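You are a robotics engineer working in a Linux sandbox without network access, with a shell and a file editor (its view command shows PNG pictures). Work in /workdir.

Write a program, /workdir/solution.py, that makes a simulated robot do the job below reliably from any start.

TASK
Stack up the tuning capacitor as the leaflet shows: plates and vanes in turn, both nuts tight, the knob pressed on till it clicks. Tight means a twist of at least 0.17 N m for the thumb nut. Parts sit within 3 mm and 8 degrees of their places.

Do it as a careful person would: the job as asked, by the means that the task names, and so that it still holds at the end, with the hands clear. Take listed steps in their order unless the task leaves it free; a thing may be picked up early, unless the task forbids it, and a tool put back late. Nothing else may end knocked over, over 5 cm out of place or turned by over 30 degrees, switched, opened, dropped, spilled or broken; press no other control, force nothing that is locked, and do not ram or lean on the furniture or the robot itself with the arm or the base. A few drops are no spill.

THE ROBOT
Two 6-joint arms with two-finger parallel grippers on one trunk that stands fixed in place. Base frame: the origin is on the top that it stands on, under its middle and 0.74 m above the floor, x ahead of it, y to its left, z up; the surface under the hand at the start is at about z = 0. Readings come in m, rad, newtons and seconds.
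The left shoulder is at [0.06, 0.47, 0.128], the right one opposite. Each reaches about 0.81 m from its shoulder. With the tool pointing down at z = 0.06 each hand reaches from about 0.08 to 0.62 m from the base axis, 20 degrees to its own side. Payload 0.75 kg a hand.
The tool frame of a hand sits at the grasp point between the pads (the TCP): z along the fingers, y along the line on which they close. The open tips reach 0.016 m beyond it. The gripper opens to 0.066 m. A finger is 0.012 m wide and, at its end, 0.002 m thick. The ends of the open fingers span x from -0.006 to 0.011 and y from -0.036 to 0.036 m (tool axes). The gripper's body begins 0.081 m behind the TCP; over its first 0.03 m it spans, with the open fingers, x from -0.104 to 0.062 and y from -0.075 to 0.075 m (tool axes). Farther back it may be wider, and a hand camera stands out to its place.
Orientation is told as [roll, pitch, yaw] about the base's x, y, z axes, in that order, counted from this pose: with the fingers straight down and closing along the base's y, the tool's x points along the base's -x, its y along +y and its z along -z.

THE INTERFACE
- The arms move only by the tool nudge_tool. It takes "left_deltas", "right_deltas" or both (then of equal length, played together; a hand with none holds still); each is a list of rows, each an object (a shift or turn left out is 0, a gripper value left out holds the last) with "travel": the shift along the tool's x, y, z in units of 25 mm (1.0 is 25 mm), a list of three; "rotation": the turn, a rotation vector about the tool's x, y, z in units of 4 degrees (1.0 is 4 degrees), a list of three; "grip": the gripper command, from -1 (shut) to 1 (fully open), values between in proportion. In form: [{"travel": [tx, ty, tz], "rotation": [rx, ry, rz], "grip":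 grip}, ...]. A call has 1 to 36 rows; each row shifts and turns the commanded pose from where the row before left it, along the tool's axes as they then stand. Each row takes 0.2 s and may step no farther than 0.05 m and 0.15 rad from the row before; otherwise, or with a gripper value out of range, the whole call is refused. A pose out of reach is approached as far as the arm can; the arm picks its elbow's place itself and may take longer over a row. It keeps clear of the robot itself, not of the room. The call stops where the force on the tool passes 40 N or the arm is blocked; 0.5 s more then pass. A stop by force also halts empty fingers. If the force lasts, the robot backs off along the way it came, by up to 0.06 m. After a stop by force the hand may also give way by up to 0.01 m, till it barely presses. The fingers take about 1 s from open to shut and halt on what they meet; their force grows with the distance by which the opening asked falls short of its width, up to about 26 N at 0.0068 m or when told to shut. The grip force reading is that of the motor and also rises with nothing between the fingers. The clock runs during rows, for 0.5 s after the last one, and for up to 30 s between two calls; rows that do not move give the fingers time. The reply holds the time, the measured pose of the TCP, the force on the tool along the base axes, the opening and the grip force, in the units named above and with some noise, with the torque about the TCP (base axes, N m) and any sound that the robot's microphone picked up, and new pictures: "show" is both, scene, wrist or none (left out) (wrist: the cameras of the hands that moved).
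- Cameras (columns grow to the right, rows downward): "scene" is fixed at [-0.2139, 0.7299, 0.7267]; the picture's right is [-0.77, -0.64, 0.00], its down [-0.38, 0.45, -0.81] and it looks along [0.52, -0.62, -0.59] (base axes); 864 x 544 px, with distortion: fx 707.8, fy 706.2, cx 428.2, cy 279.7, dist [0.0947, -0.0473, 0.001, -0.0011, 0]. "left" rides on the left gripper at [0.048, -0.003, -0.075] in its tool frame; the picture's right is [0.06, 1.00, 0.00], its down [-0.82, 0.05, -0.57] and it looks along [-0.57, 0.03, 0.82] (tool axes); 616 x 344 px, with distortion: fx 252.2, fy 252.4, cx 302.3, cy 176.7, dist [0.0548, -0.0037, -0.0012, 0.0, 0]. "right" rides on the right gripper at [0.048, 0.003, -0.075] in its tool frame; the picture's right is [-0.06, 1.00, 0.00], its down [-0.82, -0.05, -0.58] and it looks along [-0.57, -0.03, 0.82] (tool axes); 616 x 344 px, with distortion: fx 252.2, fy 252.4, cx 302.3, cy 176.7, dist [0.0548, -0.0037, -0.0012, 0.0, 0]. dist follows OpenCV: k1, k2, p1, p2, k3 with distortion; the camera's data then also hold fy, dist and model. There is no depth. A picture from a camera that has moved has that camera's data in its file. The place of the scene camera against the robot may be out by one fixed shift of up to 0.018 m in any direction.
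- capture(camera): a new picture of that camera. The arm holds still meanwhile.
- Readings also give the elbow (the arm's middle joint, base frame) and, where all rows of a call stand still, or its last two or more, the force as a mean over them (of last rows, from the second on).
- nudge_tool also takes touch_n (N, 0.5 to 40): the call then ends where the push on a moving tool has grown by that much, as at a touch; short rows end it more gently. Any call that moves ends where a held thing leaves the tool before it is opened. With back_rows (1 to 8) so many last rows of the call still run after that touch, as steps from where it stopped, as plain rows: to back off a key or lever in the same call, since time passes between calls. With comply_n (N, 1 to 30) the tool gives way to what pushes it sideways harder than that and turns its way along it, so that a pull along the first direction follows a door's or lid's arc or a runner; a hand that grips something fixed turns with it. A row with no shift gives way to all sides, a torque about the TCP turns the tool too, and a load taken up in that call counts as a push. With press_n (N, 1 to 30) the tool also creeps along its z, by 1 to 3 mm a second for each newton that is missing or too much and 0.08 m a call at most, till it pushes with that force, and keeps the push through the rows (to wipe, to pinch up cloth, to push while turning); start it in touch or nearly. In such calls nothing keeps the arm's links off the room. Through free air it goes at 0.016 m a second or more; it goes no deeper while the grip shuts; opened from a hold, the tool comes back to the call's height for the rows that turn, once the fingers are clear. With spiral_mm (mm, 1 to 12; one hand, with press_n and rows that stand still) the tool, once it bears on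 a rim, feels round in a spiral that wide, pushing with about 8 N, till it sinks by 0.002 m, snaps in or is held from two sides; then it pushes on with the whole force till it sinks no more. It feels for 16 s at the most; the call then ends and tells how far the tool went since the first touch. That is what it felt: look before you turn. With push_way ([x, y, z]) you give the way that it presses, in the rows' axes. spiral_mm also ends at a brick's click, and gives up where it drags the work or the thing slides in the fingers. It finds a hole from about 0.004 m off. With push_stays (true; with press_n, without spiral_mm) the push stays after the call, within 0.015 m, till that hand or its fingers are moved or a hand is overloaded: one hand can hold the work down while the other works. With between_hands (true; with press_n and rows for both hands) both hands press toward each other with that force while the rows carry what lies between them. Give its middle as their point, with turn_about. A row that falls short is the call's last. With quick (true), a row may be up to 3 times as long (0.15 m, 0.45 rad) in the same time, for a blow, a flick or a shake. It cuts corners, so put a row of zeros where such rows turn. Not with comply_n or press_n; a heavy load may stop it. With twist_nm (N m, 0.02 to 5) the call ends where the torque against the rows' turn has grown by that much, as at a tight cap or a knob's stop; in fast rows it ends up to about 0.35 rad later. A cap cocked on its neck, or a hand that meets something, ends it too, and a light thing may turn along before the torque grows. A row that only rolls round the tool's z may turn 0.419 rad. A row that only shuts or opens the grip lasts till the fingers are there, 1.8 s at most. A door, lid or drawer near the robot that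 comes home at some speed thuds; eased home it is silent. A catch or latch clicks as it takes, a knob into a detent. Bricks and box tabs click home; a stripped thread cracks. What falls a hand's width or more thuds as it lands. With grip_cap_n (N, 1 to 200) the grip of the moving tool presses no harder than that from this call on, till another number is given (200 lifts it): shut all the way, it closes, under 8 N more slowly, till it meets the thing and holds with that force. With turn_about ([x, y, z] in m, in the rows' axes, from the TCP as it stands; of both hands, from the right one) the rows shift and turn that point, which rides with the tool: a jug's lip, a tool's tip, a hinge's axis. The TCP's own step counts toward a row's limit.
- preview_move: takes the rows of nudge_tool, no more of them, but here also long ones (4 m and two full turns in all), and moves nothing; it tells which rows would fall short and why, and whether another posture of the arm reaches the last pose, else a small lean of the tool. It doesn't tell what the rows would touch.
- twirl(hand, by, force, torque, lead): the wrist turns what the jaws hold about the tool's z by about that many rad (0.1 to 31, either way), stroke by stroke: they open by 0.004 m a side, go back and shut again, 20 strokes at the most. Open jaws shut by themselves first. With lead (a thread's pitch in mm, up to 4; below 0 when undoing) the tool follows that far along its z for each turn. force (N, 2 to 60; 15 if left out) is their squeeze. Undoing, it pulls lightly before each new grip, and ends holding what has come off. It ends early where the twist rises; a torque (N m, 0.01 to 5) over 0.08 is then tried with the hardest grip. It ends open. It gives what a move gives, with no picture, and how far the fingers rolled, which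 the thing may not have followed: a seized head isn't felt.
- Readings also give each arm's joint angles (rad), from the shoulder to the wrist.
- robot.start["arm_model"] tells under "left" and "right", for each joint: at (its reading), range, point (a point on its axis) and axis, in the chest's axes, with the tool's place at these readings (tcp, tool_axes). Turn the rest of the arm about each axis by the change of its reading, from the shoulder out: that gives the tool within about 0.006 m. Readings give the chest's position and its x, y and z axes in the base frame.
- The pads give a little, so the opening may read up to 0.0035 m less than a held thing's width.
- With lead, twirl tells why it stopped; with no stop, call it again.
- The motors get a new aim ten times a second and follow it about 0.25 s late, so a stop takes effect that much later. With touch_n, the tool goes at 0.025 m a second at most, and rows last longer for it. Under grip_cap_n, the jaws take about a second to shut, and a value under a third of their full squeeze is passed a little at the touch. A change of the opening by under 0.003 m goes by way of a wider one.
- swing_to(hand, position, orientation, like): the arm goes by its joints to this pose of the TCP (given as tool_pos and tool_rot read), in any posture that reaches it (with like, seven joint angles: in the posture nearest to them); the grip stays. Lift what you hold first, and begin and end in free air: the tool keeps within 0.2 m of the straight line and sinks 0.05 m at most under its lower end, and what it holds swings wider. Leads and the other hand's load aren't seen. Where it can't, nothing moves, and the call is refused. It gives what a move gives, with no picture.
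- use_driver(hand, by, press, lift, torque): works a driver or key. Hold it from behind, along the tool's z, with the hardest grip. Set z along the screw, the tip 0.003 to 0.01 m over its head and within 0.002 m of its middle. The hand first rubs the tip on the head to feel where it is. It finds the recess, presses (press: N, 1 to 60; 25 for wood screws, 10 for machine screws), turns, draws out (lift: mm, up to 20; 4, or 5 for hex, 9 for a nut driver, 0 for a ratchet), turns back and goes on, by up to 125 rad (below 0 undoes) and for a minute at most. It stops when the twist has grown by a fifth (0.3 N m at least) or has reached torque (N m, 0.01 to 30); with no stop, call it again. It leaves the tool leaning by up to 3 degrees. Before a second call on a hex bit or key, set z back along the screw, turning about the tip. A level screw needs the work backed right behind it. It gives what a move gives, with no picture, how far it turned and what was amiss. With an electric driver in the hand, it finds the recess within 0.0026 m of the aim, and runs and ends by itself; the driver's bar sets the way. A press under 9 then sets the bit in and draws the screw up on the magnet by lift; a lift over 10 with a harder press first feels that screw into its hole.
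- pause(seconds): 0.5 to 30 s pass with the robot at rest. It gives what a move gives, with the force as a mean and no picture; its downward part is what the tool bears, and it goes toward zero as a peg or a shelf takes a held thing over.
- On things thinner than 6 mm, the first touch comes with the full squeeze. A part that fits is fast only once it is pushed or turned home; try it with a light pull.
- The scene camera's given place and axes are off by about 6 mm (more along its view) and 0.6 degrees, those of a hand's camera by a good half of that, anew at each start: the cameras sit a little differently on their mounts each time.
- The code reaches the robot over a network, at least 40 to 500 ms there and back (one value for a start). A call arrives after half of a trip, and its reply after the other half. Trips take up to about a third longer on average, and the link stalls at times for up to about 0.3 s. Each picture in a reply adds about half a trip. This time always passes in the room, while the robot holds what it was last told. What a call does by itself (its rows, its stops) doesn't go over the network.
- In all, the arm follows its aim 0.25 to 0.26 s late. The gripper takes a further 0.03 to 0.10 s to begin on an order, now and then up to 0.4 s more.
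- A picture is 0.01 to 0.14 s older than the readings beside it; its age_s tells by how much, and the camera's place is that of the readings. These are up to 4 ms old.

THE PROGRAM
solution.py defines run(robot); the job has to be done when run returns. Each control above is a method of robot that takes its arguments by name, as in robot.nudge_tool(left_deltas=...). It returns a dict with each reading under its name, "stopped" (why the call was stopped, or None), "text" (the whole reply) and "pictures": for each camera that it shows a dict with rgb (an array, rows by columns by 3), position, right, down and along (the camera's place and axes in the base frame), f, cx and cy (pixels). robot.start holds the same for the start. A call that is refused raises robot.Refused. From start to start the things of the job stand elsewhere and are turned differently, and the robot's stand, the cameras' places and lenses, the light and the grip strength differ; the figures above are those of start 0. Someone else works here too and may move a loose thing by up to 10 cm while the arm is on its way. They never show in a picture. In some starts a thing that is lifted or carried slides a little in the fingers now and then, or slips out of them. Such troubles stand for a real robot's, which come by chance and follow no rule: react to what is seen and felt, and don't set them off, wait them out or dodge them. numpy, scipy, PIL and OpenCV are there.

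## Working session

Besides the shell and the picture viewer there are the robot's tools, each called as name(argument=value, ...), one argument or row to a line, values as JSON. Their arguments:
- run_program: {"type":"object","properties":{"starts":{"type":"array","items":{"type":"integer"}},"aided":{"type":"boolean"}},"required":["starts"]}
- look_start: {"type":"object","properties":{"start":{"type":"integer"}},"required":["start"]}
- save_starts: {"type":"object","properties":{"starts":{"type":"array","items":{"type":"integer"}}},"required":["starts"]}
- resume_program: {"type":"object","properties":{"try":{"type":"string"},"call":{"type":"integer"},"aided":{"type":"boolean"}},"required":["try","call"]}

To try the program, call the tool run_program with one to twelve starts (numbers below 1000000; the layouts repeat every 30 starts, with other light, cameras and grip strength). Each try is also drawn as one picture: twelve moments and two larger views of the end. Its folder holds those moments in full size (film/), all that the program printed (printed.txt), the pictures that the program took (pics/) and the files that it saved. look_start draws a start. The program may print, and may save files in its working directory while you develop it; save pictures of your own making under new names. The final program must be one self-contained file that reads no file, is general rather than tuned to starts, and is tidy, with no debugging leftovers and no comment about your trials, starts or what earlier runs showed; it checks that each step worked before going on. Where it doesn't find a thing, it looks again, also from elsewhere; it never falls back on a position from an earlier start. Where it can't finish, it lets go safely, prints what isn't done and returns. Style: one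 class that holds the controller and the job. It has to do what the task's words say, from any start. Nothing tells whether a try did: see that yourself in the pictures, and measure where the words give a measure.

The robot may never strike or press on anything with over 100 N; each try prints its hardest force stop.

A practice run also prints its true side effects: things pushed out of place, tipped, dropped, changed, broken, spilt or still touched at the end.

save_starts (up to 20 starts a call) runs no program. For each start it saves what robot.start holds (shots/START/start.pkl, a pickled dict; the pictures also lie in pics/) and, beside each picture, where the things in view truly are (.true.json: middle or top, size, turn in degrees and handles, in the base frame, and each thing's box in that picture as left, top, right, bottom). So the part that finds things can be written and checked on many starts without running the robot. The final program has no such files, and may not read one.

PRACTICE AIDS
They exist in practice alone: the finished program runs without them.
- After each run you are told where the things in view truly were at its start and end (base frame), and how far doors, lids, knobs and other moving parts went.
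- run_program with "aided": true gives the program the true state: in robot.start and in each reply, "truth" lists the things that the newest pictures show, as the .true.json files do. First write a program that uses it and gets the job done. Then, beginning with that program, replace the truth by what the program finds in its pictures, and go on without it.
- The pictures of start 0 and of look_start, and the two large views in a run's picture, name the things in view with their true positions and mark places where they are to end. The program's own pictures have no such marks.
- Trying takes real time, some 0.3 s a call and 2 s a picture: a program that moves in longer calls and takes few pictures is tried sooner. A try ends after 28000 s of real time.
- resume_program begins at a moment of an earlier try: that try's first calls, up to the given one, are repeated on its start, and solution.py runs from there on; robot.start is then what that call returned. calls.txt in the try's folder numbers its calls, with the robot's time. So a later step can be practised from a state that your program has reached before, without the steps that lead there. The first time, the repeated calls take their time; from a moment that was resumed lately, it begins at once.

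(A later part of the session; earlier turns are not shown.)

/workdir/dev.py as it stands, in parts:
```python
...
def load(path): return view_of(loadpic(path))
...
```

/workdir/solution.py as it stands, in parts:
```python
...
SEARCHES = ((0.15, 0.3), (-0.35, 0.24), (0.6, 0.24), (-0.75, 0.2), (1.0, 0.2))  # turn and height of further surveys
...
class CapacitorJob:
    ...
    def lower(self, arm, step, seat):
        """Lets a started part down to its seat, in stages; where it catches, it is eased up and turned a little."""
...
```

run_program(
  starts=[200,201,204,206,213,215,227,229],
  aided=true,
)

```text
start 200: the program ran to its end; ended at 1056 s after 223 calls; force stops 0; side effects: none; picture: runs/030_start200/film.png
truly, at the start (base frame, m): capacitor base middle [0.213, 0.059, 0.051], turned 30.0 degrees; notched plate middle [0.256, 0.406, 0.022], turned -161.0 degrees; notched plate middle [0.249, 0.32, 0.022], turned 0.0 degrees; notched plate middle [0.286, 0.252, 0.02], turned -10.0 degrees; notched plate middle [0.375, 0.477, 0.012], turned 86.0 degrees; ceramic end plate middle [0.401, 0.279, 0.013], turned 87.0 degrees; brass vane middle [0.321, -0.117, 0.015], turned -18.0 degrees; brass vane middle [0.396, -0.248, 0.015], turned -88.0 degrees; brass vane middle [0.41, 0.074, 0.006], turned -65.0 degrees; brass vane middle [0.296, -0.27, 0.015], turned -169.0 degrees; red collar middle [0.092, -0.234, 0.005], turned -176.0 degrees; thumb nut middle [0.583, -0.204, 0.007], turned 116.0 degrees; thumb nut middle [0.192, -0.079, 0.011], turned -10.0 degrees; fluted black knob middle [0.13, -0.287, 0.01], turned 15.0 degrees; vane board middle [0.303, -0.202, 0.005], turned -88.0 degrees; leaflet middle [0.589, 0.091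, 0.133], turned -89.0 degrees
truly, at the end (base frame, m): capacitor base middle [0.213, 0.059, 0.051], turned 30.0 degrees; notched plate middle [0.18, 0.14, 0.006], turned 31.0 degrees; notched plate middle [0.206, 0.071, 0.041], turned 30.0 degrees; notched plate middle [0.206, 0.071, 0.029], turned 29.0 degrees; notched plate middle [0.218, 0.132, 0.021], turned 26.0 degrees; ceramic end plate middle [0.401, 0.28, 0.013], turned 87.0 degrees; brass vane middle [0.321, -0.117, 0.015], turned -18.0 degrees; brass vane middle [0.231, 0.056, 0.029], turned 30.0 degrees; brass vane middle [0.41, 0.074, 0.006], turned -65.0 degrees; brass vane middle [0.263, -0.016, 0.007], turned 13.0 degrees; red collar middle [0.092, -0.234, 0.005], turned -176.0 degrees; thumb nut middle [0.583, -0.204, 0.007], turned 116.0 degrees; thumb nut middle [0.192, -0.079, 0.011], turned -10.0 degrees; fluted black knob middle [0.13, -0.287, 0.01], turned 15.0 degrees; blue test lead middle [0.319, -0.41, 0.003]; plate board middle [0.319, 0.32, 0.008], turned -90.0 degrees

start 201: the program ran to its end; ended at 971 s after 262 calls; force stops 1, the hardest at 44 N; side effects: none; picture: runs/030_start201/film.png
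truly, at the start (base frame, m): capacitor base middle [0.373, 0.009, 0.051], turned -117.0 degrees; notched plate middle [0.219, 0.326, 0.015], turned 25.0 degrees; notched plate middle [0.188, 0.101, 0.006], turned -60.0 degrees; notched plate middle [0.299, 0.197, 0.022], turned 0.0 degrees; notched plate middle [0.456, 0.341, 0.021], turned -138.0 degrees; ceramic end plate middle [0.305, 0.426, 0.013], turned 0.0 degrees; brass vane middle [0.418, -0.13, 0.01], turned 89.0 degrees; brass vane middle [0.565, -0.289, 0.006], turned 63.0 degrees; brass vane middle [0.164, -0.228, 0.006], turned -109.0 degrees; brass vane middle [0.344, -0.237, 0.015], turned 40.0 degrees; red collar middle [0.173, -0.079, 0.005], turned -89.0 degrees; thumb nut middle [0.325, -0.124, 0.007], turned 67.0 degrees; thumb nut middle [0.268, -0.379, 0.016], turned 129.0 degrees; fluted black knob middle [0.468, -0.386, 0.017], turned -83.0 degrees; leaflet middle [0.628, 0.025, 0.133], turned -90.0 degrees; plate board middle [0.37, 0.277, 0.008], turned -90.0 degrees
truly, at the end (base frame, m): capacitor base middle [0.313, -0.002, 0.051], turned -104.0 degrees; notched plate middle [0.193, 0.222, 0.014], turned 4.0 degrees; notched plate middle [0.327, -0.005, 0.029], turned -104.0 degrees; notched plate middle [0.327, -0.005, 0.053], turned -104.0 degrees; notched plate middle [0.327, -0.006, 0.041], turned -104.0 degrees; ceramic end plate middle [0.305, 0.426, 0.013], turned 0.0 degrees; brass vane middle [0.418, -0.129, 0.01], turned 89.0 degrees; brass vane middle [0.299, -0.013, 0.029], turned -104.0 degrees; brass vane middle [0.253, -0.061, 0.02], turned -62.0 degrees; brass vane middle [0.299, -0.013, 0.041], turned -104.0 degrees; red collar middle [0.173, -0.079, 0.005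], turned -89.0 degrees; thumb nut middle [0.325, -0.124, 0.007], turned 67.0 degrees; thumb nut middle [0.268, -0.379, 0.016], turned 129.0 degrees; fluted black knob middle [0.468, -0.386, 0.017], turned -83.0 degrees; blue plug middle [0.246, -0.432, 0.007], turned -90.0 degrees; blue test lead middle [0.37, -0.46, 0.003]

start 204: the program ran to its end; ended at 1301 s after 347 calls; force stops 0; side effects: none; picture: runs/030_start204/film.png
truly, at the start (base frame, m): capacitor base middle [0.36, 0.082, 0.051], turned 38.0 degrees; notched plate middle [0.26, 0.415, 0.02], turned 11.0 degrees; notched plate middle [0.246, 0.265, 0.022], turned 27.0 degrees; notched plate middle [0.155, 0.139, 0.006], turned -81.0 degrees; notched plate middle [0.423, 0.427, 0.02], turned -5.0 degrees; ceramic end plate middle [0.392, 0.247, 0.02], turned 2.0 degrees; brass vane middle [0.109, -0.246, 0.006], turned -65.0 degrees; brass vane middle [0.45, -0.229, 0.015], turned -52.0 degrees; brass vane middle [0.281, -0.119, 0.015], turned -8.0 degrees; brass vane middle [0.31, -0.259, 0.015], turned -90.0 degrees; red collar middle [0.431, -0.337, 0.01], turned 3.0 degrees; thumb nut middle [0.326, -0.202, 0.016], turned -9.0 degrees; thumb nut middle [0.243, -0.35, 0.007], turned -58.0 degrees; fluted black knob middle [0.176, 0.014, 0.01], turned -57.0 degrees; vane board middle [0.32, -0.21, 0.005], turned -90.0 degrees; blue test lead middle [0.319, -0.41, 0.003]
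truly, at the end (base frame, m): capacitor base middle [0.199, 0.008, 0.051], turned 36.0 degrees; notched plate middle [0.192, 0.019, 0.053], turned 36.0 degrees; notched plate middle [0.14, 0.1, 0.006], turned 31.0 degrees; notched plate middle [0.191, 0.019, 0.029], turned 36.0 degrees; notched plate middle [0.192, 0.019, 0.041], turned 36.0 degrees; ceramic end plate middle [0.393, 0.246, 0.02], turned 2.0 degrees; brass vane middle [0.218, 0.007, 0.053], turned 36.0 degrees; brass vane middle [0.217, 0.007, 0.029], turned 36.0 degrees; brass vane middle [0.322, -0.066, 0.01], turned -109.0 degrees; brass vane middle [0.217, 0.008, 0.041], turned 40.0 degrees; red collar middle [0.431, -0.337, 0.01], turned 3.0 degrees; thumb nut middle [0.326, -0.203, 0.016], turned -9.0 degrees; thumb nut middle [0.243, -0.35, 0.007], turned -58.0 degrees; fluted black knob middle [0.117, -0.122, 0.01], turned -61.0 degrees; blue test lead middle [0.319, -0.41, 0.003]; plate board middle [0.319, 0.318, 0.008], turned -88.0 degrees

start 206: the program ran to its end; ended at 1301 s after 431 calls; force stops 0; side effects: tc plate is still touched; tc plate is still touched; picture: runs/030_start206/film.png
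truly, at the start (base frame, m): capacitor base middle [0.141, -0.083, 0.051], turned 86.0 degrees; notched plate middle [0.411, 0.182, 0.017], turned -7.0 degrees; notched plate middle [0.339, 0.299, 0.012], turned 76.0 degrees; notched plate middle [0.184, 0.095, 0.021], turned 156.0 degrees; notched plate middle [0.227, 0.335, 0.011], turned -150.0 degrees; ceramic end plate middle [0.341, 0.095, 0.02], turned 0.0 degrees; brass vane middle [0.376, -0.303, 0.015], turned 104.0 degrees; brass vane middle [0.428, -0.393, 0.008], turned -4.0 degrees; brass vane middle [0.054, -0.286, 0.006], turned -175.0 degrees; brass vane middle [0.246, -0.403, 0.015], turned -9.0 degrees; red collar middle [0.494, -0.494, 0.005], turned 100.0 degrees; thumb nut middle [0.372, -0.181, 0.007], turned -112.0 degrees; thumb nut middle [0.203, -0.207, 0.007], turned -49.0 degrees; fluted black knob middle [0.265, -0.274, 0.019], turned 150.0 degrees; red test lead middle [0.269, 0.48, 0.003]; yellow test lead middle [0.269, 0.37, 0.003]
truly, at the end (base frame, m): capacitor base middle [0.172, -0.085, 0.051], turned 86.0 degrees; notched plate middle [0.176, -0.076, 0.064], turned 84.0 degrees; notched plate middle [0.158, -0.084, 0.041], turned 86.0 degrees; notched plate middle [0.159, -0.084, 0.029], turned 86.0 degrees; notched plate middle [0.159, -0.084, 0.093], turned 86.0 degrees; ceramic end plate middle [0.341, 0.095, 0.02], turned 0.0 degrees; brass vane middle [0.185, -0.072, 0.041], turned 86.0 degrees; brass vane middle [0.259, -0.154, 0.006], turned 13.0 degrees; brass vane middle [0.185, -0.072, 0.029], turned 86.0 degrees; brass vane middle [0.311, -0.404, 0.015], turned -6.0 degrees; red collar middle [0.494, -0.494, 0.005], turned 100.0 degrees; thumb nut middle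 [0.372, -0.181, 0.007], turned -112.0 degrees; thumb nut middle [0.202, -0.207, 0.007], turned -51.0 degrees; fluted black knob middle [0.268, -0.275, 0.019], turned 149.0 degrees; plate board middle [0.27, 0.17, 0.008], turned -90.0 degrees; vane board middle [0.27, -0.36, 0.005], turned -90.0 degrees

start 213: the program ran to its end; ended at 952 s after 222 calls; force stops 0; side effects: none; picture: runs/030_start213/film.png
truly, at the start (base frame, m): capacitor base middle [0.288, 0.038, 0.051], turned -7.0 degrees; notched plate middle [0.181, 0.169, 0.009], turned -165.0 degrees; notched plate middle [0.137, 0.285, 0.006], turned 102.0 degrees; notched plate middle [0.388, 0.222, 0.021], turned -31.0 degrees; notched plate middle [0.459, 0.388, 0.017], turned -170.0 degrees; ceramic end plate middle [0.431, 0.007, 0.004], turned -86.0 degrees; brass vane middle [0.412, -0.149, 0.015], turned -90.0 degrees; brass vane middle [0.412, -0.293, 0.015], turned 93.0 degrees; brass vane middle [0.293, -0.094, 0.015], turned 87.0 degrees; brass vane middle [0.295, -0.305, 0.015], turned -30.0 degrees; red collar middle [0.147, 0.006, 0.005], turned 27.0 degrees; thumb nut middle [0.201, -0.338, 0.011], turned 53.0 degrees; thumb nut middle [0.114, -0.15, 0.007], turned 16.0 degrees; fluted black knob middle [0.232, -0.192, 0.019], turned 84.0 degrees; vane board middle [0.32, -0.21, 0.005], turned -90.0 degrees; leaflet middle [0.591, 0.029, 0.133], turned -89.0 degrees
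truly, at the end (base frame, m): capacitor base middle [0.242, 0.01, 0.051], turned -5.0 degrees; notched plate middle [0.243, 0.023, 0.029], turned -5.0 degrees; notched plate middle [0.242, 0.101, 0.006], turned -7.0 degrees; notched plate middle [0.263, 0.063, 0.024], turned -4.0 degrees; notched plate middle [0.243, 0.023, 0.041], turned -5.0 degrees; ceramic end plate middle [0.433, 0.088, 0.004], turned -85.0 degrees; brass vane middle [0.255, -0.003, 0.041], turned -5.0 degrees; brass vane middle [0.412, -0.293, 0.015], turned 93.0 degrees; brass vane middle [0.293, -0.094, 0.015], turned 87.0 degrees; brass vane middle [0.255, -0.003, 0.029], turned -6.0 degrees; red collar middle [0.147, 0.006, 0.005], turned 27.0 degrees; thumb nut middle [0.201, -0.338, 0.011], turned 53.0 degrees; thumb nut middle [0.114, -0.15, 0.007], turned 16.0 degrees; fluted black knob middle [0.232, -0.192, 0.019], turned 84.0 degrees; blue test lead middle [0.319, -0.41, 0.003]; blue plug middle [0.196, -0.437, 0.007], turned -90.0 degrees

start 215: the program ran to its end; ended at 574 s after 143 calls; force stops 0; side effects: none; picture: runs/030_start215/film.png
truly, at the start (base frame, m): capacitor base middle [0.367, 0.095, 0.051], turned -93.0 degrees; notched plate middle [0.189, 0.373, 0.02], turned 65.0 degrees; notched plate middle [0.149, -0.021, 0.006], turned -130.0 degrees; notched plate middle [0.164, 0.13, 0.006], turned -110.0 degrees; notched plate middle [0.442, 0.375, 0.016], turned 44.0 degrees; ceramic end plate middle [0.367, 0.267, 0.02], turned -1.0 degrees; brass vane middle [0.52, -0.252, 0.006], turned 1.0 degrees; brass vane middle [0.412, -0.311, 0.015], turned 151.0 degrees; brass vane middle [0.117, -0.241, 0.006], turned -53.0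 degrees; brass vane middle [0.404, -0.064, 0.006], turned 157.0 degrees; red collar middle [0.381, -0.229, 0.014], turned -166.0 degrees; thumb nut middle [0.254, 0.102, 0.007], turned 146.0 degrees; thumb nut middle [0.13, -0.167, 0.007], turned 179.0 degrees; fluted black knob middle [0.244, -0.037, 0.01], turned -84.0 degrees; vane board middle [0.32, -0.21, 0.005], turned -90.0 degrees; leaflet middle [0.581, 0.066, 0.133], turned -91.0 degrees
truly, at the end (base frame, m): capacitor base middle [0.342, 0.0, 0.051], turned -93.0 degrees; notched plate middle [0.189, 0.373, 0.02], turned 65.0 degrees; notched plate middle [0.149, -0.021, 0.006], turned -130.0 degrees; notched plate middle [0.356, -0.001, 0.029], turned -93.0 degrees; notched plate middle [0.442, 0.375, 0.016], turned 44.0 degrees; ceramic end plate middle [0.367, 0.267, 0.02], turned -1.0 degrees; brass vane middle [0.52, -0.252, 0.006], turned 1.0 degrees; brass vane middle [0.313, -0.037, 0.029], turned 132.0 degrees; brass vane middle [0.117, -0.241, 0.006], turned -53.0 degrees; brass vane middle [0.514, -0.361, 0.006], turned 120.0 degrees; red collar middle [0.381, -0.229, 0.014], turned -166.0 degrees; thumb nut middle [0.254, 0.102, 0.007], turned 146.0 degrees; thumb nut middle [0.13, -0.167, 0.007], turned 179.0 degrees; fluted black knob middle [0.244, -0.037, 0.01], turned -84.0 degrees; blue test lead middle [0.319, -0.41, 0.003]; plate board middle [0.297, 0.343, 0.008], turned -91.0 degrees

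start 227: the program ran to its end; ended at 1099 s after 311 calls; force stops 0; side effects: none; picture: runs/030_start227/film.png
truly, at the start (base frame, m): capacitor base middle [0.297, -0.013, 0.051], turned 92.0 degrees; notched plate middle [0.193, 0.36, 0.018], turned -150.0 degrees; notched plate middle [0.336, 0.396, 0.008], turned -152.0 degrees; notched plate middle [0.253, 0.169, 0.015], turned 74.0 degrees; notched plate middle [0.404, 0.272, 0.021], turned 135.0 degrees; ceramic end plate middle [0.132, -0.095, 0.004], turned 130.0 degrees; brass vane middle [0.42, -0.156, 0.006], turned 19.0 degrees; brass vane middle [0.178, -0.29, 0.015], turned 28.0 degrees; brass vane middle [0.286, -0.269, 0.015], turned -90.0 degrees; brass vane middle [0.282, -0.363, 0.015], turned 57.0 degrees; red collar middle [0.258, -0.14, 0.005], turned -7.0 degrees; thumb nut middle [0.169, -0.004, 0.007], turned 104.0 degrees; thumb nut middle [0.406, -0.011, 0.007], turned -76.0 degrees; fluted black knob middle [0.305, -0.167, 0.01], turned 80.0 degrees; plate board middle [0.319, 0.229, 0.008], turned -89.0 degrees; vane board middle [0.296, -0.33, 0.005], turned -90.0 degrees
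truly, at the end (base frame, m): capacitor base middle [0.297, -0.013, 0.051], turned 92.0 degrees; notched plate middle [0.283, -0.014, 0.065], turned 91.0 degrees; notched plate middle [0.283, -0.014, 0.029], turned 92.0 degrees; notched plate middle [0.283, -0.014, 0.053], turned 91.0 degrees; notched plate middle [0.283, -0.014, 0.041], turned 92.0 degrees; ceramic end plate middle [0.132, -0.095, 0.004], turned 130.0 degrees; brass vane middle [0.309, 0.001, 0.029], turned 89.0 degrees; brass vane middle [0.309, 0.002, 0.041], turned 92.0 degrees; brass vane middle [0.059, -0.235, 0.006], turned -71.0 degrees; brass vane middle [0.309, 0.002, 0.053], turned 92.0 degrees; red collar middle [0.258, -0.14, 0.005], turned -7.0 degrees; thumb nut middle [0.169, -0.004, 0.007], turned 104.0 degrees; thumb nut middle [0.406, -0.011, 0.007], turned -76.0 degrees; fluted black knob middle [0.3, -0.172, 0.01], turned 77.0 degrees; yellow test lead middle [0.319, 0.421, 0.003]; vane board middle [0.296, -0.33, 0.005], turned -90.0 degrees

start 229: the program ran to its end; ended at 1304 s after 396 calls; force stops 22, the hardest at 51 N; side effects: none; picture: runs/030_start229/film.png
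truly, at the start (base frame, m): capacitor base middle [0.305, -0.047, 0.051], turned -92.0 degrees; notched plate middle [0.214, 0.388, 0.018], turned 83.0 degrees; notched plate middle [0.141, 0.054, 0.006], turned -103.0 degrees; notched plate middle [0.379, 0.11, 0.013], turned -89.0 degrees; notched plate middle [0.323, 0.395, 0.008], turned 34.0 degrees; ceramic end plate middle [0.464, 0.285, 0.016], turned -137.0 degrees; brass vane middle [0.112, -0.198, 0.006], turned 158.0 degrees; brass vane middle [0.362, -0.393, 0.015], turned 19.0 degrees; brass vane middle [0.261, -0.243, 0.015], turned 10.0 degrees; brass vane middle [0.234, -0.412, 0.015], turned -170.0 degrees; red collar middle [0.336, -0.16, 0.005], turned -37.0 degrees; thumb nut middle [0.442, 0.011, 0.007], turned -70.0 degrees; thumb nut middle [0.123, -0.088, 0.007], turned -177.0 degrees; fluted black knob middle [0.617, -0.325, 0.01], turned 50.0 degrees; plate board middle [0.32, 0.22, 0.008], turned -90.0 degrees; leaflet middle [0.589, -0.061, 0.133], turned -91.0 degrees
truly, at the end (base frame, m): capacitor base middle [0.289, -0.043, 0.051], turned -97.0 degrees; notched plate middle [0.338, -0.049, 0.023], turned -97.0 degrees; notched plate middle [0.291, -0.049, 0.046], turned -97.0 degrees; notched plate middle [0.302, -0.045, 0.074], turned -97.0 degrees; notched plate middle [0.329, 0.018, 0.037], turned -10.0 degrees; ceramic end plate middle [0.464, 0.285, 0.016], turned -137.0 degrees; brass vane middle [0.112, -0.198, 0.006], turned 158.0 degrees; brass vane middle [0.275, -0.056, 0.067], turned -97.0 degrees; brass vane middle [0.241, -0.308, 0.015], turned 0.0 degrees; brass vane middle [0.234, -0.412, 0.015], turned -170.0 degrees; red collar middle [0.336, -0.16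, 0.005], turned -37.0 degrees; thumb nut middle [0.442, 0.011, 0.007], turned -70.0 degrees; thumb nut middle [0.123, -0.088, 0.007], turned -177.0 degrees; fluted black knob middle [0.617, -0.325, 0.01], turned 50.0 degrees; vane board middle [0.32, -0.31, 0.005], turned -90.0 degrees; leaflet middle [0.589, -0.061, 0.133], turned -91.0 degrees
```

```bash
cd /workdir
python3 st.py 030_start{200,201,204,206,213,215,227,229}; for r in 200 201 204 206 213 215 227 229; do echo == $r; grep -E "INJECT|TRAPPED |found (plate|vane) [1-9]" runs/030_start$r/trace.txt | cut -c1-260; done
```

```text
030_start200 Bccf| 0pl@31/143:gppo| 1va@51/216:gpo| 2pl@68/255:gLo| 3va@83/288:gLooo| 4pl@101/334:gLoooc!coooLf+gLoooLf+G56+L+L+fffffffffL+ff END 1056s
030_start201 BccfPULLcBcc| 0pl@65/284:gppo| 1va@89/343:gpo| 2pl@110/396:gpo| 3va@127/436:gpo| 4pl@147/483:gLoooccoooLf+[F]g[slip]L+gpo| 5va@211/706:gLoooccoooLffff END 971s
030_start204 BccfgDPULLcc| 0pl@68/270:gpo| 1va@84/315:gpo| 2pl@102/359:gpo| 3va@119/401:gLoooccoooLf+gLo| 4pl@171/597:gLoooccoooLf+gpo| 5va@228/818:gLoooccoooLf+gpo| 6pl@285/1057:G58+gD+gLoooccoooLf+ END 1301s
030_start206 Bc!!cfPULLcc| 0pl@46/209:g[slip]L+gpo| 1va@74/277:L+gpo| 2pl@98/333:gppo| 3va@124/394:gLoooccoooLf+g[slip]L+gLoooLf+gpo| 4pl@203/658:gD+gLoooccoooLfff+gppD+gppppppD+gppppppD+gpppppp END 1301s
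030_start213 BccfPULLcc| 0pl@48/227:gpo| 1va@66/279:gpo| 2pl@84/319:gpo| 3va@101/362:gpo| 4pl@119/404:gLoooccoooLf+gLoooLfffff+L+L+ffff END 952s
030_start215 BccfLfg[slip]LfgDPULLcc| 0pl@84/343:gpo| 1va@102/388:gLoccoLffff END 574s
030_start227 Bccf| 0pl@31/138:gpo| 1va@46/208:gpo| 2pl@63/251:G54+gppo| 3va@91/323:gpo| 4pl@109/368:X+gpo| 5va@130/431:gLoooccoooLf+gLoooLf+gpD+gpo| 6pl@228/795:gD+gLo| 7va@254/860:gD+gD+L+fgD!+L+ff END 1098s
030_start229 BccfPULLcc| 0pl@48/219:gLoLf+gLoLfff+gp[F][F][F]o[F][F][F][F][F]oLf+gp[F][F][F][slip]LoLfffff!f+L+L+L+L+fgD+gpoo[F][F][F][F][F]oo| 1va@325/1081:L+gLo[F][F][F][F][F][F]ooo| 2pl@378/1185:ffff END 1304s
== 200
31 143s found plate 16 ((0.91 [0.2820 0.2522 0.0181]) (0.87 [0.2537 0.4049 0.0212]) (0.86 [0.3732 0.4765 0.0138]) (0.82 [0.2444 0.3189 0.0218]))
31 143s found vane 15 ((0.97 [0.3889 -0.2509 0.0132]) (0.96 [0.3167 -0.1197 0.0139]) (0.95 [0.2876 -0.2722 0.0125]) (0.85 [0.4058 0.0705 0.0040]))
77 279s INJECT plate [0.3 2.0 -0.0]
92 312s INJECT vane [8.6 -44.2 -0.0]
109 363s INJECT plate [0.1 10.0 -0.0]
134 478s found plate 7 ((0.86 [0.3732 0.4765 0.0138]) (0.72 [0.4913 0.1406 0.0065]))
142 516s INJECT plate [18.6 41.0 -0.0]
156 566s found plate 5 ((0.72 [0.4913 0.1406 0.0065]) (0.72 [0.1774 0.1345 0.0099]))
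174 667s found plate 2 ()
181 716s found plate 4 ()
185 753s found plate 3 ()
189 790s found plate 4 ()
193 827s found plate 4 ()
197 868s found plate 5 ()
202 908s found plate 2 ()
208 943s found plate 5 ((0.79 [0.4947 0.2384 0.0192]))
223 1056s TRAPPED ((notched [180.0 140.0 6.0] 31.00 180) (notched [206.0 71.0 41.0] 30.00 0) (notched [206.0 71.0 29.0] 29.00 0) (notched [218.0 132.0 21.0] 26.00 17) (brass v [231.0 56.0 29.0] 30.00 0) (brass v [263.0 -16.0 7.0] 13.00 16))
== 201
29 124s found plate 18 ((0.98 [0.4515 0.3496 0.0214]) (0.96 [0.2140 0.3282 0.0174]) (0.95 [0.1908 0.1021 0.0067]) (0.89 [0.2984 0.2010 0.0226]))
29 124s found vane 12 ((0.96 [0.3506 -0.2323 0.0123]) (0.93 [0.1662 -0.2251 0.0051]) (0.92 [0.5712 -0.2782 0.0030]) (0.87 [0.4265 -0.1216 0.0085]))
157 510s INJECT plate [-18.5 41.0 -0.0]
183 637s found plate 3 ((0.96 [0.2140 0.3282 0.0174]) (0.80 [0.2915 0.0980 0.0195]))
220 730s INJECT vane [-12.9 -21.4 -0.0]
248 872s found plate 3 ((0.76 [0.5368 -0.0735 0.0075]))
252 901s found vane 2 ((0.87 [0.4265 -0.1216 0.0085]))
255 925s found vane 1 ((0.87 [0.4265 -0.1216 0.0085]))
262 971s TRAPPED ((notched [327.0 -5.0 29.0] -104.00 0) (notched [327.0 -5.0 53.0] -104.00 0) (notched [327.0 -6.0 41.0] -104.00 0) (brass v [299.0 -13.0 29.0] -104.00 0) (brass v [253.0 -61.0 20.0] -62.00 22) (brass v [299.0 -13.0 41.0] -104.00 0))
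== 204
31 141s found plate 15 ((0.96 [0.2385 0.2676 0.0227]) (0.95 [0.4146 0.4347 0.0206]) (0.92 [0.1506 0.1408 0.0062]) (0.90 [0.2524 0.4184 0.0194]))
31 141s found vane 11 ((1.01 [0.2814 -0.1169 0.0180]) (0.96 [0.1098 -0.2455 0.0051]) (0.94 [0.4507 -0.2213 0.0121]) (0.93 [0.3095 -0.2521 0.0082]))
128 425s INJECT vane [4.7 -8.8 -0.0]
156 559s found vane 3 ((0.96 [0.1098 -0.2455 0.0051]) (0.93 [0.3095 -0.2521 0.0082]) (0.92 [0.3181 -0.0659 0.0073]))
165 587s INJECT vane [0.7 -1.9 -0.0]
181 622s INJECT plate [8.4 44.2 -0.0]
209 763s found plate 3 ((0.90 [0.2524 0.4184 0.0194]) (0.76 [0.1731 0.0916 0.0131]))
237 847s INJECT vane [-14.6 -42.6 -0.0]
267 999s found vane 4 ((0.92 [0.3181 -0.0659 0.0073]) (0.64 [0.2564 -0.0541 0.0064]))
315 1137s INJECT plate [-24.9 37.5 -0.0]
343 1283s found plate 2 ((0.89 [0.1355 0.1009 0.0071]))
== 206
29 123s found plate 18 ((0.97 [0.4091 0.1803 0.0182]) (0.95 [0.1817 0.0954 0.0219]) (0.92 [0.3366 0.2998 0.0141]) (0.89 [0.2241 0.3353 0.0108]))
29 123s found vane 11 ((0.96 [0.3772 -0.3025 0.0114]) (0.96 [0.2458 -0.4015 0.0112]) (0.92 [0.0542 -0.2860 0.0055]) (0.88 [0.4292 -0.3906 0.0071]))
133 418s INJECT vane [16.0 -19.2 -0.0]
156 518s found plate 4 ((0.97 [0.4091 0.1803 0.0182]) (0.74 [0.4269 -0.2073 0.0107]))
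156 518s found vane 5 ((0.88 [0.4292 -0.3906 0.0071]) (0.93 [0.2660 -0.2199 0.0084]))
175 578s INJECT vane [15.8 -19.4 -0.0]
187 617s found vane 8 ((0.91 [0.2599 -0.1513 0.0049]) (0.89 [0.2388 -0.2403 0.0135]))
225 725s INJECT plate [1.6 1.1 -0.0]
253 856s found plate 3 ((0.74 [0.4269 -0.2073 0.0107]))
253 856s found vane 2 ((0.91 [0.2599 -0.1513 0.0049]))
257 889s found plate 5 ((0.74 [0.4269 -0.2073 0.0107]) (0.86 [0.2225 0.3419 0.0114]))
257 889s found vane 2 ((0.91 [0.2599 -0.1513 0.0049]))
== 213
31 141s found plate 15 ((0.89 [0.1865 0.1683 0.0119]) (0.89 [0.1443 0.2872 0.0093]) (0.88 [0.4679 0.3855 0.0135]) (0.86 [0.3927 0.2191 0.0214]))
31 141s found vane 15 ((0.97 [0.4103 -0.2982 0.0120]) (0.96 [0.2925 -0.3089 0.0134]) (0.93 [0.4142 -0.1526 0.0094]) (0.89 [0.2934 -0.0953 0.0119]))
129 434s INJECT plate [-6.6 24.1 -0.0]
157 557s found plate 7 ((0.86 [0.3927 0.2191 0.0214]) (0.71 [0.4799 -0.1125 0.0141]))
166 595s INJECT plate [26.6 36.3 -0.0]
180 643s found plate 3 ((0.71 [0.4799 -0.1125 0.0141]))
184 677s found plate 3 ((0.71 [0.4799 -0.1125 0.0141]))
189 715s found plate 5 ((0.71 [0.4799 -0.1125 0.0141]))
193 754s found plate 6 ((0.71 [0.4799 -0.1125 0.0141]) (0.66 [0.4961 0.0741 0.0080]))
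201 823s found plate 1 ()
214 900s found plate 3 ()
222 952s TRAPPED ((notched [243.0 23.0 29.0] -5.00 0) (notched [242.0 101.0 6.0] -7.00 180) (notched [263.0 63.0 24.0] -4.00 22) (notched [243.0 23.0 41.0] -5.00 0) (brass v [255.0 -3.0 41.0] -5.00 0) (brass v [293.0 -94.0 15.0] 87.00 0) (brass v [255.0 -3.0 2
== 215
29 123s found plate 12 ((0.94 [0.4378 0.3748 0.0195]) (0.92 [0.1450 -0.0201 0.0078]) (0.91 [0.1605 0.1302 0.0087]) (0.83 [0.1856 0.3734 0.0230]))
29 123s found vane 11 ((0.97 [0.1096 -0.2392 0.0033]) (0.96 [0.5179 -0.2510 0.0032]) (0.95 [0.4018 -0.0613 0.0030]) (0.95 [0.4072 -0.3091 0.0109]))
38 192s found vane 4 ((0.97 [0.1096 -0.2392 0.0033]) (0.96 [0.5179 -0.2510 0.0032]) (0.95 [0.4072 -0.3091 0.0109]) (0.98 [0.3837 -0.0366 0.0030]))
52 245s found vane 5 ((0.97 [0.1096 -0.2392 0.0033]) (0.96 [0.5179 -0.2510 0.0032]) (0.95 [0.4072 -0.3091 0.0109]) (0.91 [0.3819 -0.0380 0.0039]))
111 412s INJECT vane [2.8 -9.6 -0.0]
131 497s found vane 1 ((0.97 [0.1096 -0.2392 0.0033]) (0.96 [0.5179 -0.2510 0.0032]) (0.0000 [0.5100 -0.3605 0.0060]))
143 574s TRAPPED ((notched [356.0 -1.0 29.0] -93.00 0) (brass v [313.0 -37.0 29.0] 132.00 168) (fluted  [244.0 -37.0 10.0] -84.00 0))
== 227
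31 138s found plate 12 ((0.97 [0.1939 0.3617 0.0197]) (0.92 [0.4058 0.2744 0.0212]) (0.92 [0.2540 0.1704 0.0141]) (0.90 [0.3380 0.3984 0.0094]))
31 138s found vane 11 ((0.94 [0.2823 -0.3621 0.0093]) (0.93 [0.4239 -0.1565 0.0052]) (0.92 [0.2859 -0.2657 0.0071]) (0.92 [0.1773 -0.2882 0.0087]))
139 459s INJECT vane [-2.2 -24.9 -0.0]
166 594s found vane 7 ((0.94 [0.2823 -0.3621 0.0093]) (0.93 [0.3389 -0.1123 0.0110]))
174 619s INJECT vane [-3.3 -44.9 -0.0]
188 678s found vane 6 ((0.93 [0.3389 -0.1123 0.0110]) (0.62 [0.3861 -0.0486 0.0084]))
248 851s INJECT plate [-1.5 1.3 -0.0]
286 976s found vane 3 ((0.87 [0.1032 0.1918 0.0050]))
304 1051s found vane 1 ()
311 1098s TRAPPED ((notched [283.0 -14.0 65.0] 91.00 0) (notched [283.0 -14.0 29.0] 92.00 0) (notched [283.0 -14.0 53.0] 91.00 0) (notched [283.0 -14.0 41.0] 92.00 0) (brass v [309.0 1.0 29.0] 89.00 0) (brass v [309.0 2.0 41.0] 92.00 0) (brass v [309.0 2.0 53.
== 229
30 129s found plate 19 ((0.95 [0.3833 0.1090 0.0113]) (0.94 [0.1462 0.0525 0.0068]) (0.89 [0.3270 0.3935 0.0085]) (0.88 [0.2187 0.3877 0.0178]))
30 129s found vane 12 ((0.98 [0.2634 -0.2443 0.0105]) (0.95 [0.2380 -0.4138 0.0148]) (0.92 [0.3662 -0.3964 0.0117]) (0.87 [0.1151 -0.1982 0.0046]))
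58 248s INJECT plate [-8.7 4.9 -0.0]
68 281s found plate 2 ((0.95 [0.3833 0.1090 0.0113]) (0.89 [0.3270 0.3935 0.0085]) (0.88 [0.2187 0.3877 0.0178]) (0.74 [0.4877 -0.2026 0.0115]))
77 313s INJECT plate [-0.4 10.0 -0.0]
88 353s found plate 5 ((0.95 [0.3833 0.1090 0.0113]) (0.88 [0.2187 0.3877 0.0178]) (0.74 [0.4877 -0.2026 0.0115]))
93 395s found plate 3 ((0.95 [0.3833 0.1090 0.0113]) (0.88 [0.2187 0.3877 0.0178]) (0.74 [0.4877 -0.2026 0.0115]) (0.73 [0.4965 0.0804 0.0091]))
160 562s found plate 4 ((0.88 [0.2187 0.3877 0.0178]) (0.74 [0.4877 -0.2026 0.0115]) (0.73 [0.4965 0.0804 0.0091]) (0.70 [0.4997 -0.0840 0.0065]))
199 682s found plate 5 ((0.74 [0.4877 -0.2026 0.0115]) (0.73 [0.4965 0.0804 0.0091]) (0.70 [0.4997 -0.0840 0.0065]))
203 726s found plate 3 ((0.74 [0.4877 -0.2026 0.0115]) (0.73 [0.4965 0.0804 0.0091]) (0.70 [0.4997 -0.0840 0.0065]))
207 759s found plate 2 ((0.74 [0.4877 -0.2026 0.0115]) (0.73 [0.4965 0.0804 0.0091]) (0.70 [0.4997 -0.0840 0.0065]))
210 776s found plate 12 ((0.74 [0.4877 -0.2026 0.0115]) (0.73 [0.4965 0.0804 0.0091]) (0.70 [0.4997 -0.0840 0.0065]) (0.61 [0.2962 0.1784 0.0323]))
221 872s found plate 6 ((0.64 [0.3704 -0.0480 0.0071]))
334 1104s INJECT vane [0.5 -1.9 -0.0]
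392 1274s found plate 1 ()
396 1304s found plate 1 ()
```

```bash
cd /workdir && awk '$1>=254' runs/030_start227/trace.txt | grep -v "found .* 0 (\|locate\| settle" | cut -c1-150 | head -50; python3 - <<'EOF'
import pickle
L=pickle.load(open('runs/030_start227/log.pkl','rb'));last=None
for i in range(254,len(L)):
    for t in L[i].get('truth') or []:
        if t['name']=='brass vane' and abs(t['centre'][0]-.309)+abs(t['centre'][1])>.01:
            s=(t['centre'],t['yaw'],t['tilt'])
            if s!=last: print(i,s)
            last=s
EOF
```

```text
254 860s below (0.79 304 [-0.8 0.6 -0.3 0.1 0.4 1.9])
254 860s SEAT plate 0.83 247 [-0.3 0.1 0.2 -4.3 2.5 -8.1] -0.17 (0.83 0.82 0.71 0.39 0.31 0.25 0.19 0.18 0.14 0.11 0.0800 0.10 0.0900)
254 860s ===== 7 vane 0
254 860s grasp right 15 8.67 16.23 29.66
256 870s flipped 0.50 0.52
256 870s grasp right 7 0.32 1.05 3.92
257 874s flipped 0.68 0.88
257 874s grasp right 9 13.14 17.23 10.51
261 883s at grasp [-0.0278 -0.0079 0.4535] [-0.5 1.0 -4.3 1.1 6.4 3.2] (-5.10 -6.40 14.10)
262 885s shut 0.0509 0.0519
263 888s load (0.87 129 [-0.1 -0.5 -0.1 -4.3 3.1 -2.2])
263 888s put down vane [0.4204 -0.1475 0.0393]
267 903s ===== 7 vane 1
267 903s grasp right 9 0.0000 0.57 0.0000
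268 906s flipped 0.74 0.85
268 906s grasp left 9 9.74 15.07 37.92
270 915s grasp left 7 9.81 14.57 38.47
274 924s at grasp [0.1296 0.0624 0.4772] [-5.4 1.5 -3.7 -5.6 -8.3 -0.3] (-5.40 9.70 3.90)
275 925s shut 0.0504 0.0519
276 927s load (0.74 137 [-1.2 -5.7 2.5 4.7 -3.8 12.7])
276 927s put down vane [0.1083 0.1228 0.0401]
280 941s ===== 7 vane 2
280 941s grasp left 9 0.0000 0.37 0.0000
281 944s flipped 0.0608 0.0682
281 944s LOST vane [0.0923 0.1269 0.0000]
281 944s ===== 7 vane 3
286 976s flipped 0.66 0.81
286 976s found vane 3 ((0.87 [0.1032 0.1918 0.0050]))
286 976s grasp right 4 9.89 15.09 37.12
288 988s flipped 0.65 0.85
288 988s grasp right 4 9.95 14.66 38.36
293 1001s at grasp [0.0192 -0.4351 0.2683] [-5.7 -0.5 -2.7 -1.4 -5.0 2.7] (-0.90 -9.20 3.90)
294 1003s shut 0.0498 0.0519
295 1005s load (0.59 133 [3.3 6.5 3.2 2.6 21.6 -12.5])
295 1005s put down vane [0.0777 -0.1961 0.0321]
295 1005s TIGHT ROUTE -0.0052 (-0.0427 -0.0332 -0.0255 -0.0337 -0.0269 -0.0255 -0.0255)
299 1020s ===== 7 vane 4
299 1020s grasp right 8 0.0000 0.47 0.0000
300 1023s flipped 0.53 0.54
300 1023s LOST vane [0.0625 -0.2037 0.0000]
300 1023s ===== 7 vane 5
304 1051s flipped 0.65 0.59
304 1051s found vane 1 ()
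304 1051s TRAPPED? ((notched [283.0 -14.0 65.0] 91.00 0) (notched [283.0 -14.0 29.0] 92.00 0) (notched [283.0 -14.0 53.0] 91.00 0) (notched [283.0 -14
311 1098s TRAPPED ((notched [283.0 -14.0 65.0] 91.00 0) (notched [283.0 -14.0 29.0] 92.00 0) (notched [283.0 -14.0 53.0] 91.00 0) (notched [283.0 -14.
311 1098s                              ~~~~~~~~~~~~~~~~~^^^^^^
  File "solution.py", line 2349, in <lambda>
    j.search_table=lambda kind: table(kind) if n[0] else search(kind)
                                ~~~~~^^^^^^
  File "solution.py", line 2347, in table
254 ([0.339, -0.13, 0.006], 156.0, 180)
262 ([0.338, -0.13, 0.006], 156.0, 180)
263 ([0.332, -0.141, 0.075], 157.0, 180)
264 ([0.417, -0.132, 0.086], 3.0, 126)
265 ([0.418, -0.132, 0.035], 2.0, 127)
266 ([0.415, -0.122, 0.006], 0.0, 180)
275 ([0.413, -0.124, 0.006], -1.0, 180)
276 ([0.406, -0.099, 0.022], -1.0, 179)
277 ([0.104, 0.134, 0.088], 12.0, 97)
278 ([0.104, 0.135, 0.036], 12.0, 97)
279 ([0.102, 0.192, 0.006], -29.0, 180)
294 ([0.098, 0.192, 0.006], -27.0, 179)
295 ([0.099, 0.14, 0.054], -26.0, 179)
296 ([0.073, -0.21, 0.092], -6.0, 97)
297 ([0.073, -0.21, 0.042], -6.0, 97)
298 ([0.059, -0.235, 0.006], -71.0, 180)
```

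```bash
cd /workdir && grep -E "locate plate \(0\.[67]" runs/030_start{200,213,229,206,201}/trace.txt | grep -E "\[0\.(4[2-9]|5)" | cut -c14-130 | head -20; sed -n '/^def best_fit/,/^def next_viewpoint/p' src/*.py | head -70; cat src/b_shape.py | head -90
```

```text
t200/trace.txt:134 478s locate plate (0.77 151 [0.4900 0.2321 0.0077] 28.96)
t200/trace.txt:134 478s locate plate (0.77 171 [0.4897 0.2331 0.0078] 28.95)
t200/trace.txt:134 478s locate plate (0.69 216 [0.4777 0.2259 0.0115] 22.90)
t200/trace.txt:134 478s locate plate (0.69 222 [0.4769 0.2302 0.0120] 23.07)
t200/trace.txt:134 478s locate plate (0.69 208 [0.4920 0.2287 0.0057] 23.02)
t200/trace.txt:134 478s locate plate (0.70 218 [0.4921 0.2288 0.0057] 23.06)
t200/trace.txt:156 566s locate plate (0.76 147 [0.4942 0.2324 0.0051] 28.99)
t200/trace.txt:156 566s locate plate (0.76 163 [0.4906 0.2319 0.0071] 28.99)
t200/trace.txt:156 566s locate plate (0.74 130 [0.4783 0.2264 0.0141] 29.00)
t200/trace.txt:156 566s locate plate (0.73 147 [0.4777 0.2288 0.0144] 29.00)
t200/trace.txt:181 716s locate plate (0.78 151 [0.4762 0.2274 0.0052] 165.82)
t200/trace.txt:181 716s locate plate (0.74 164 [0.4789 0.2296 0.0034] 166.84)
t200/trace.txt:189 790s locate plate (0.69 205 [0.4770 0.2299 0.0123] 22.35)
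t200/trace.txt:189 790s locate plate (0.70 212 [0.4770 0.2301 0.0123] 22.31)
t200/trace.txt:193 827s locate plate (0.72 174 [0.4729 0.1416 0.0127] 20.37)
t200/trace.txt:193 827s locate plate (0.73 191 [0.4795 0.1428 0.0109] 20.69)
t200/trace.txt:197 868s locate plate (0.66 228 [0.4732 0.2260 0.0091] 18.97)
t200/trace.txt:197 868s locate plate (0.70 219 [0.4719 0.2274 0.0096] 156.64)
t200/trace.txt:208 943s locate plate (0.73 239 [0.4772 0.2272 0.0118] 19.80)
t200/trace.txt:208 943s locate plate (0.74 221 [0.4776 0.2301 0.0116] 20.06)
def best_fit(view, shape, guesses, span, sigma, covers=(), keep=5):
    """The best of the fits that start from the most promising of these guesses (camera frame)."""
    fits = [fit_shape(view, shape, T, sigma, (5, 4, 3, 2, 2, 1.5), covers)
            for T in search(view, shape, guesses, span, keep, covers)]
    return max(fits, key=lambda fit: fit.score * min(fit.count, 40), default=None)


def plainer(plain, free):
    """A round thing's lean is hard to see: the fit with the lean as expected wins unless it is clearly worse."""
    return plain if free is None or plain is not None and plain.score > free.score - 0.09 else free


def placed_fit(view, kind, fit):
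    """A fit in the base frame, with its uncertainty in the base's axes; small things are unsure in depth."""
    T = view.T @ fit.T
    both = np.kron(np.eye(2), T[:3, :3])
    depth = np.r_[T[:3, 3] - view.T[:3, 3], 0, 0, 0] * 0.00015 / kind.radius
    spread = both @ covariance(fit, [0.0004] * 3 + [0.004] * 3) @ both.T + np.outer(depth, depth)
    return Record(T=T, spread=spread, score=fit.score)


def fuse(kind, a, b):
    """The pose that agrees best with two fits of the same part; the later one, b, if they disagree."""
    rot = align(a.T[:3, 2], b.T[:3, 2]) if kind.round else b.T[:3, :3] @ a.T[:3, :3].T
    step = np.r_[b.T[:3, 3] - a.T[:3, 3], turn_of(rot)]
    weighed = np.linalg.solve(a.spread + b.spread, step)
    if step @ weighed > 60:
        return b
    step = a.spread @ weighed
    return Record(T=pose(turn(step[3:]) @ a.T[:3, :3], a.T[:3, 3] + step[:3]), score=max(a.score, b.score),
                  spread=a.spread @ np.linalg.solve(a.spread + b.spread, b.spread))


# ---------------------------------------------------------------- the table from above

CELL = 0.003
GRID = np.stack(np.meshgrid(np.arange(0, 0.84, CELL), np.arange(-0.78, 0.78, CELL), 0.0, indexing='ij'), -1)[:, :, 0]
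SURVEY = ((0.22, 0.4, -2.62), (0.38, 0.4, -2.62), (0.3, 0.1, -1.05), (0.45, 0.4, 0.52), (0.38, 0.4, 1.05), (0.38, 0.2, 2.09))
SEARCHES = ((0.15, 0.3), (-0.35, 0.24), (0.6, 0.24), (-0.75, 0.2), (1.0, 0.2))  # turn and height of further surveys


def mat_mask(view):
    """The pixels that show the bare green mat."""
    smooth = cv2.blur(view.image, (3, 3)) + 4
    chroma = np.log(smooth[..., 1:2] / smooth[..., ::2])
    green = (chroma.sum(-1) > 0.22) & (chroma[..., 0] > 0.05) & (chroma[..., 1] > -0.05) & (view.clear > 0)
    if green.sum() < 300:
        return np.zeros_like(green)
    return (np.linalg.norm(chroma - np.median(chroma[green], 0), axis=-1) < 0.15) & (view.clear > 0)


def mat_at(view, points, within_reach=0.6):
    """For points in the base frame: 1 where the view shows mat, -1 where it shows something else, 0 if unseen."""
    local = apply(inv(view.T), points)
    pixels = project(view, local)
    column, row = np.moveaxis(np.clip(np.rint(pixels), 0, np.subtract(view.clear.shape[::-1], 1)).astype(int), -1, 0)
    seen = (view.clear[row, column] > 0) & (local[..., 2] > 0.03) & (np.linalg.norm(local, axis=-1) < within_reach)
    return seen * (2 * view.mat[row, column].astype(int) - 1)


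def fit_leaflet(views):
    """The leaflet's pose: its face hides the mat, which shows just outside of it."""
    def rim(margin):
        side, rise = np.linspace(-1, 1, 17) * (LEAFLET_HALF - 0.01), np.linspace(0.05, 0.9, 8)
        edges = [np.c_[LEAFLET_DEPTH * (rise - 1), 0 * rise + s * (LEAFLET_HALF + margin), LEAFLET_HEIGHT * rise] for s in (-1, 1)]
        return np.vstack([np.c_[0 * side - LEAFLET_DEPTH - margin, side, 0 * side], *edges])

    inner, outer = np.vstack([rim(-0.004), rim(-0.02)]), np.vstack([rim(0.004), rim(0.012)])
    best = np.array([0.6, 0.0, 0.0])
    for step, count in ((0.016, 11), (0.006, 4), (0.002, 3)):


# ---------------------------------------------------------------- edge models (built in mm, asked in m)

def line(a, b, n):
    a, b = np.array(a, float), np.array(b, float)
    return a + ((np.arange(n) + 0.5) / n)[:, None] * (b - a), np.tile(unit(b - a), (n, 1))


def arc(centre, radius, n, a0=0.0, a1=2 * np.pi):
    a = a0 + (a1 - a0) * (np.arange(n) + 0.5) / n
    return centre + radius * np.c_[np.cos(a), np.sin(a)], np.sign(a1 - a0) * np.c_[-np.sin(a), np.cos(a)]


def rectangle(x0, x1, y0, y1, n, m):
    return [line((x0, y0), (x1, y0), n), line((x1, y0), (x1, y1), m),
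            line((x1, y1), (x0, y1), n), line((x0, y1), (x0, y0), m)]


def within(x0, x1, y0, y1):
    return lambda x, y: np.minimum(np.minimum(x - x0, x1 - x), np.minimum(y - y0, y1 - y))


def new_shape(is_round=False):
    """A body of slabs and upright rods; an edge row holds point, tangent, side normal and the face it bounds."""
    return Record(edges=np.zeros((0, 10)), slabs=[], rods=[], round=is_round)


def add_rim(shape, curves, z, facing=0):
    for points, tangents in curves:
        zero = np.zeros(len(points))
        rows = np.c_[points, zero + z, tangents, zero, tangents[:, 1], -tangents[:, 0], zero, zero + facing]
        shape.edges = np.vstack([shape.edges, rows])


def add_line(shape, a, b, n):
    shape.edges = np.vstack([shape.edges, np.hstack([*line(a, b, n), np.zeros((n, 4))])])


def add_slab(shape, curves, z0, z1, inside):
    add_rim(shape, curves, z1, 1)
    add_rim(shape, curves, z0, -1)
    shape.slabs.append((z0, z1, inside))


def add_rod(shape, centre, radius, z0, z1, around, along):
    if around:
        add_rim(shape, [arc(centre, radius, around)], z1, 1)
        add_rim(shape, [arc(centre, radius, around)], z0, -1)
    shape.rods.append((*centre, radius, z0, z1, along))


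def hides(shape, points, eye, margin=-0.05):
    """Which points the body covers from eye, when it is grown by margin (mm)."""
    p = points / MM
    d = eye / MM - p
    d[np.abs(d[:, 2]) < 1e-6, 2] = 1e-6
    hidden = np.zeros(len(p), bool)
    for z0, z1, inside in shape.slabs:
        for z in (z0 + 0.1, (z0 + z1) / 2, z1 - 0.1):
            t = (z - p[:, 2]) / d[:, 2]
            hidden |= (t > 0) & (t < 1) & (inside(p[:, 0] + t * d[:, 0], p[:, 1] + t * d[:, 1]) > -margin)
    for x, y, radius, z0, z1, _ in shape.rods:
        ta, tb = (z0 + 0.1 - p[:, 2]) / d[:, 2], (z1 - 0.1 - p[:, 2]) / d[:, 2]
        low, high = np.maximum(np.minimum(ta, tb), 0), np.minimum(np.maximum(ta, tb), 1)
        o = p[:, :2] - (x, y)
        t = np.clip(-(o * d[:, :2]).sum(1) / ((d[:, :2] ** 2).sum(1) + 1e-9), low, high)
        hidden |= (high > low) & (np.hypot(*(o + t[:, None] * d[:, :2]).T) < radius + margin)
    return hidden


def outline(shape, eye):
    """Edge points, their tangents, and which of them can be seen from eye."""
    e = eye / MM
    to_eye = e - shape.edges[:, :3]
    facing = shape.edges[:, 9]
    seen = [((shape.edges[:, 6:9] * to_eye).sum(1) > 0) | (facing * to_eye[:, 2] > 0) | (facing == 0)]
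    points, tangents = [shape.edges[:, :3]], [shape.edges[:, 3:6]]
    for x, y, radius, z0, z1, along in shape.rods:
        distance = max(np.hypot(e[0] - x, e[1] - y), 1e-6)
        for side in (-1, 1):
            a = np.arctan2(e[1] - y, e[0] - x) + side * np.arccos(min(1, radius / distance))
            foot = (x + radius * np.cos(a), y + radius * np.sin(a))
            p, t = line((*foot, z0), (*foot, z1), along)
            points.append(p)
            tangents.append(t)
            seen.append(np.full(along, distance > radius))
    points = np.vstack(points) * MM
    return points, np.vstack(tangents), np.concatenate(seen) & ~hides(shape, points, eye)
```

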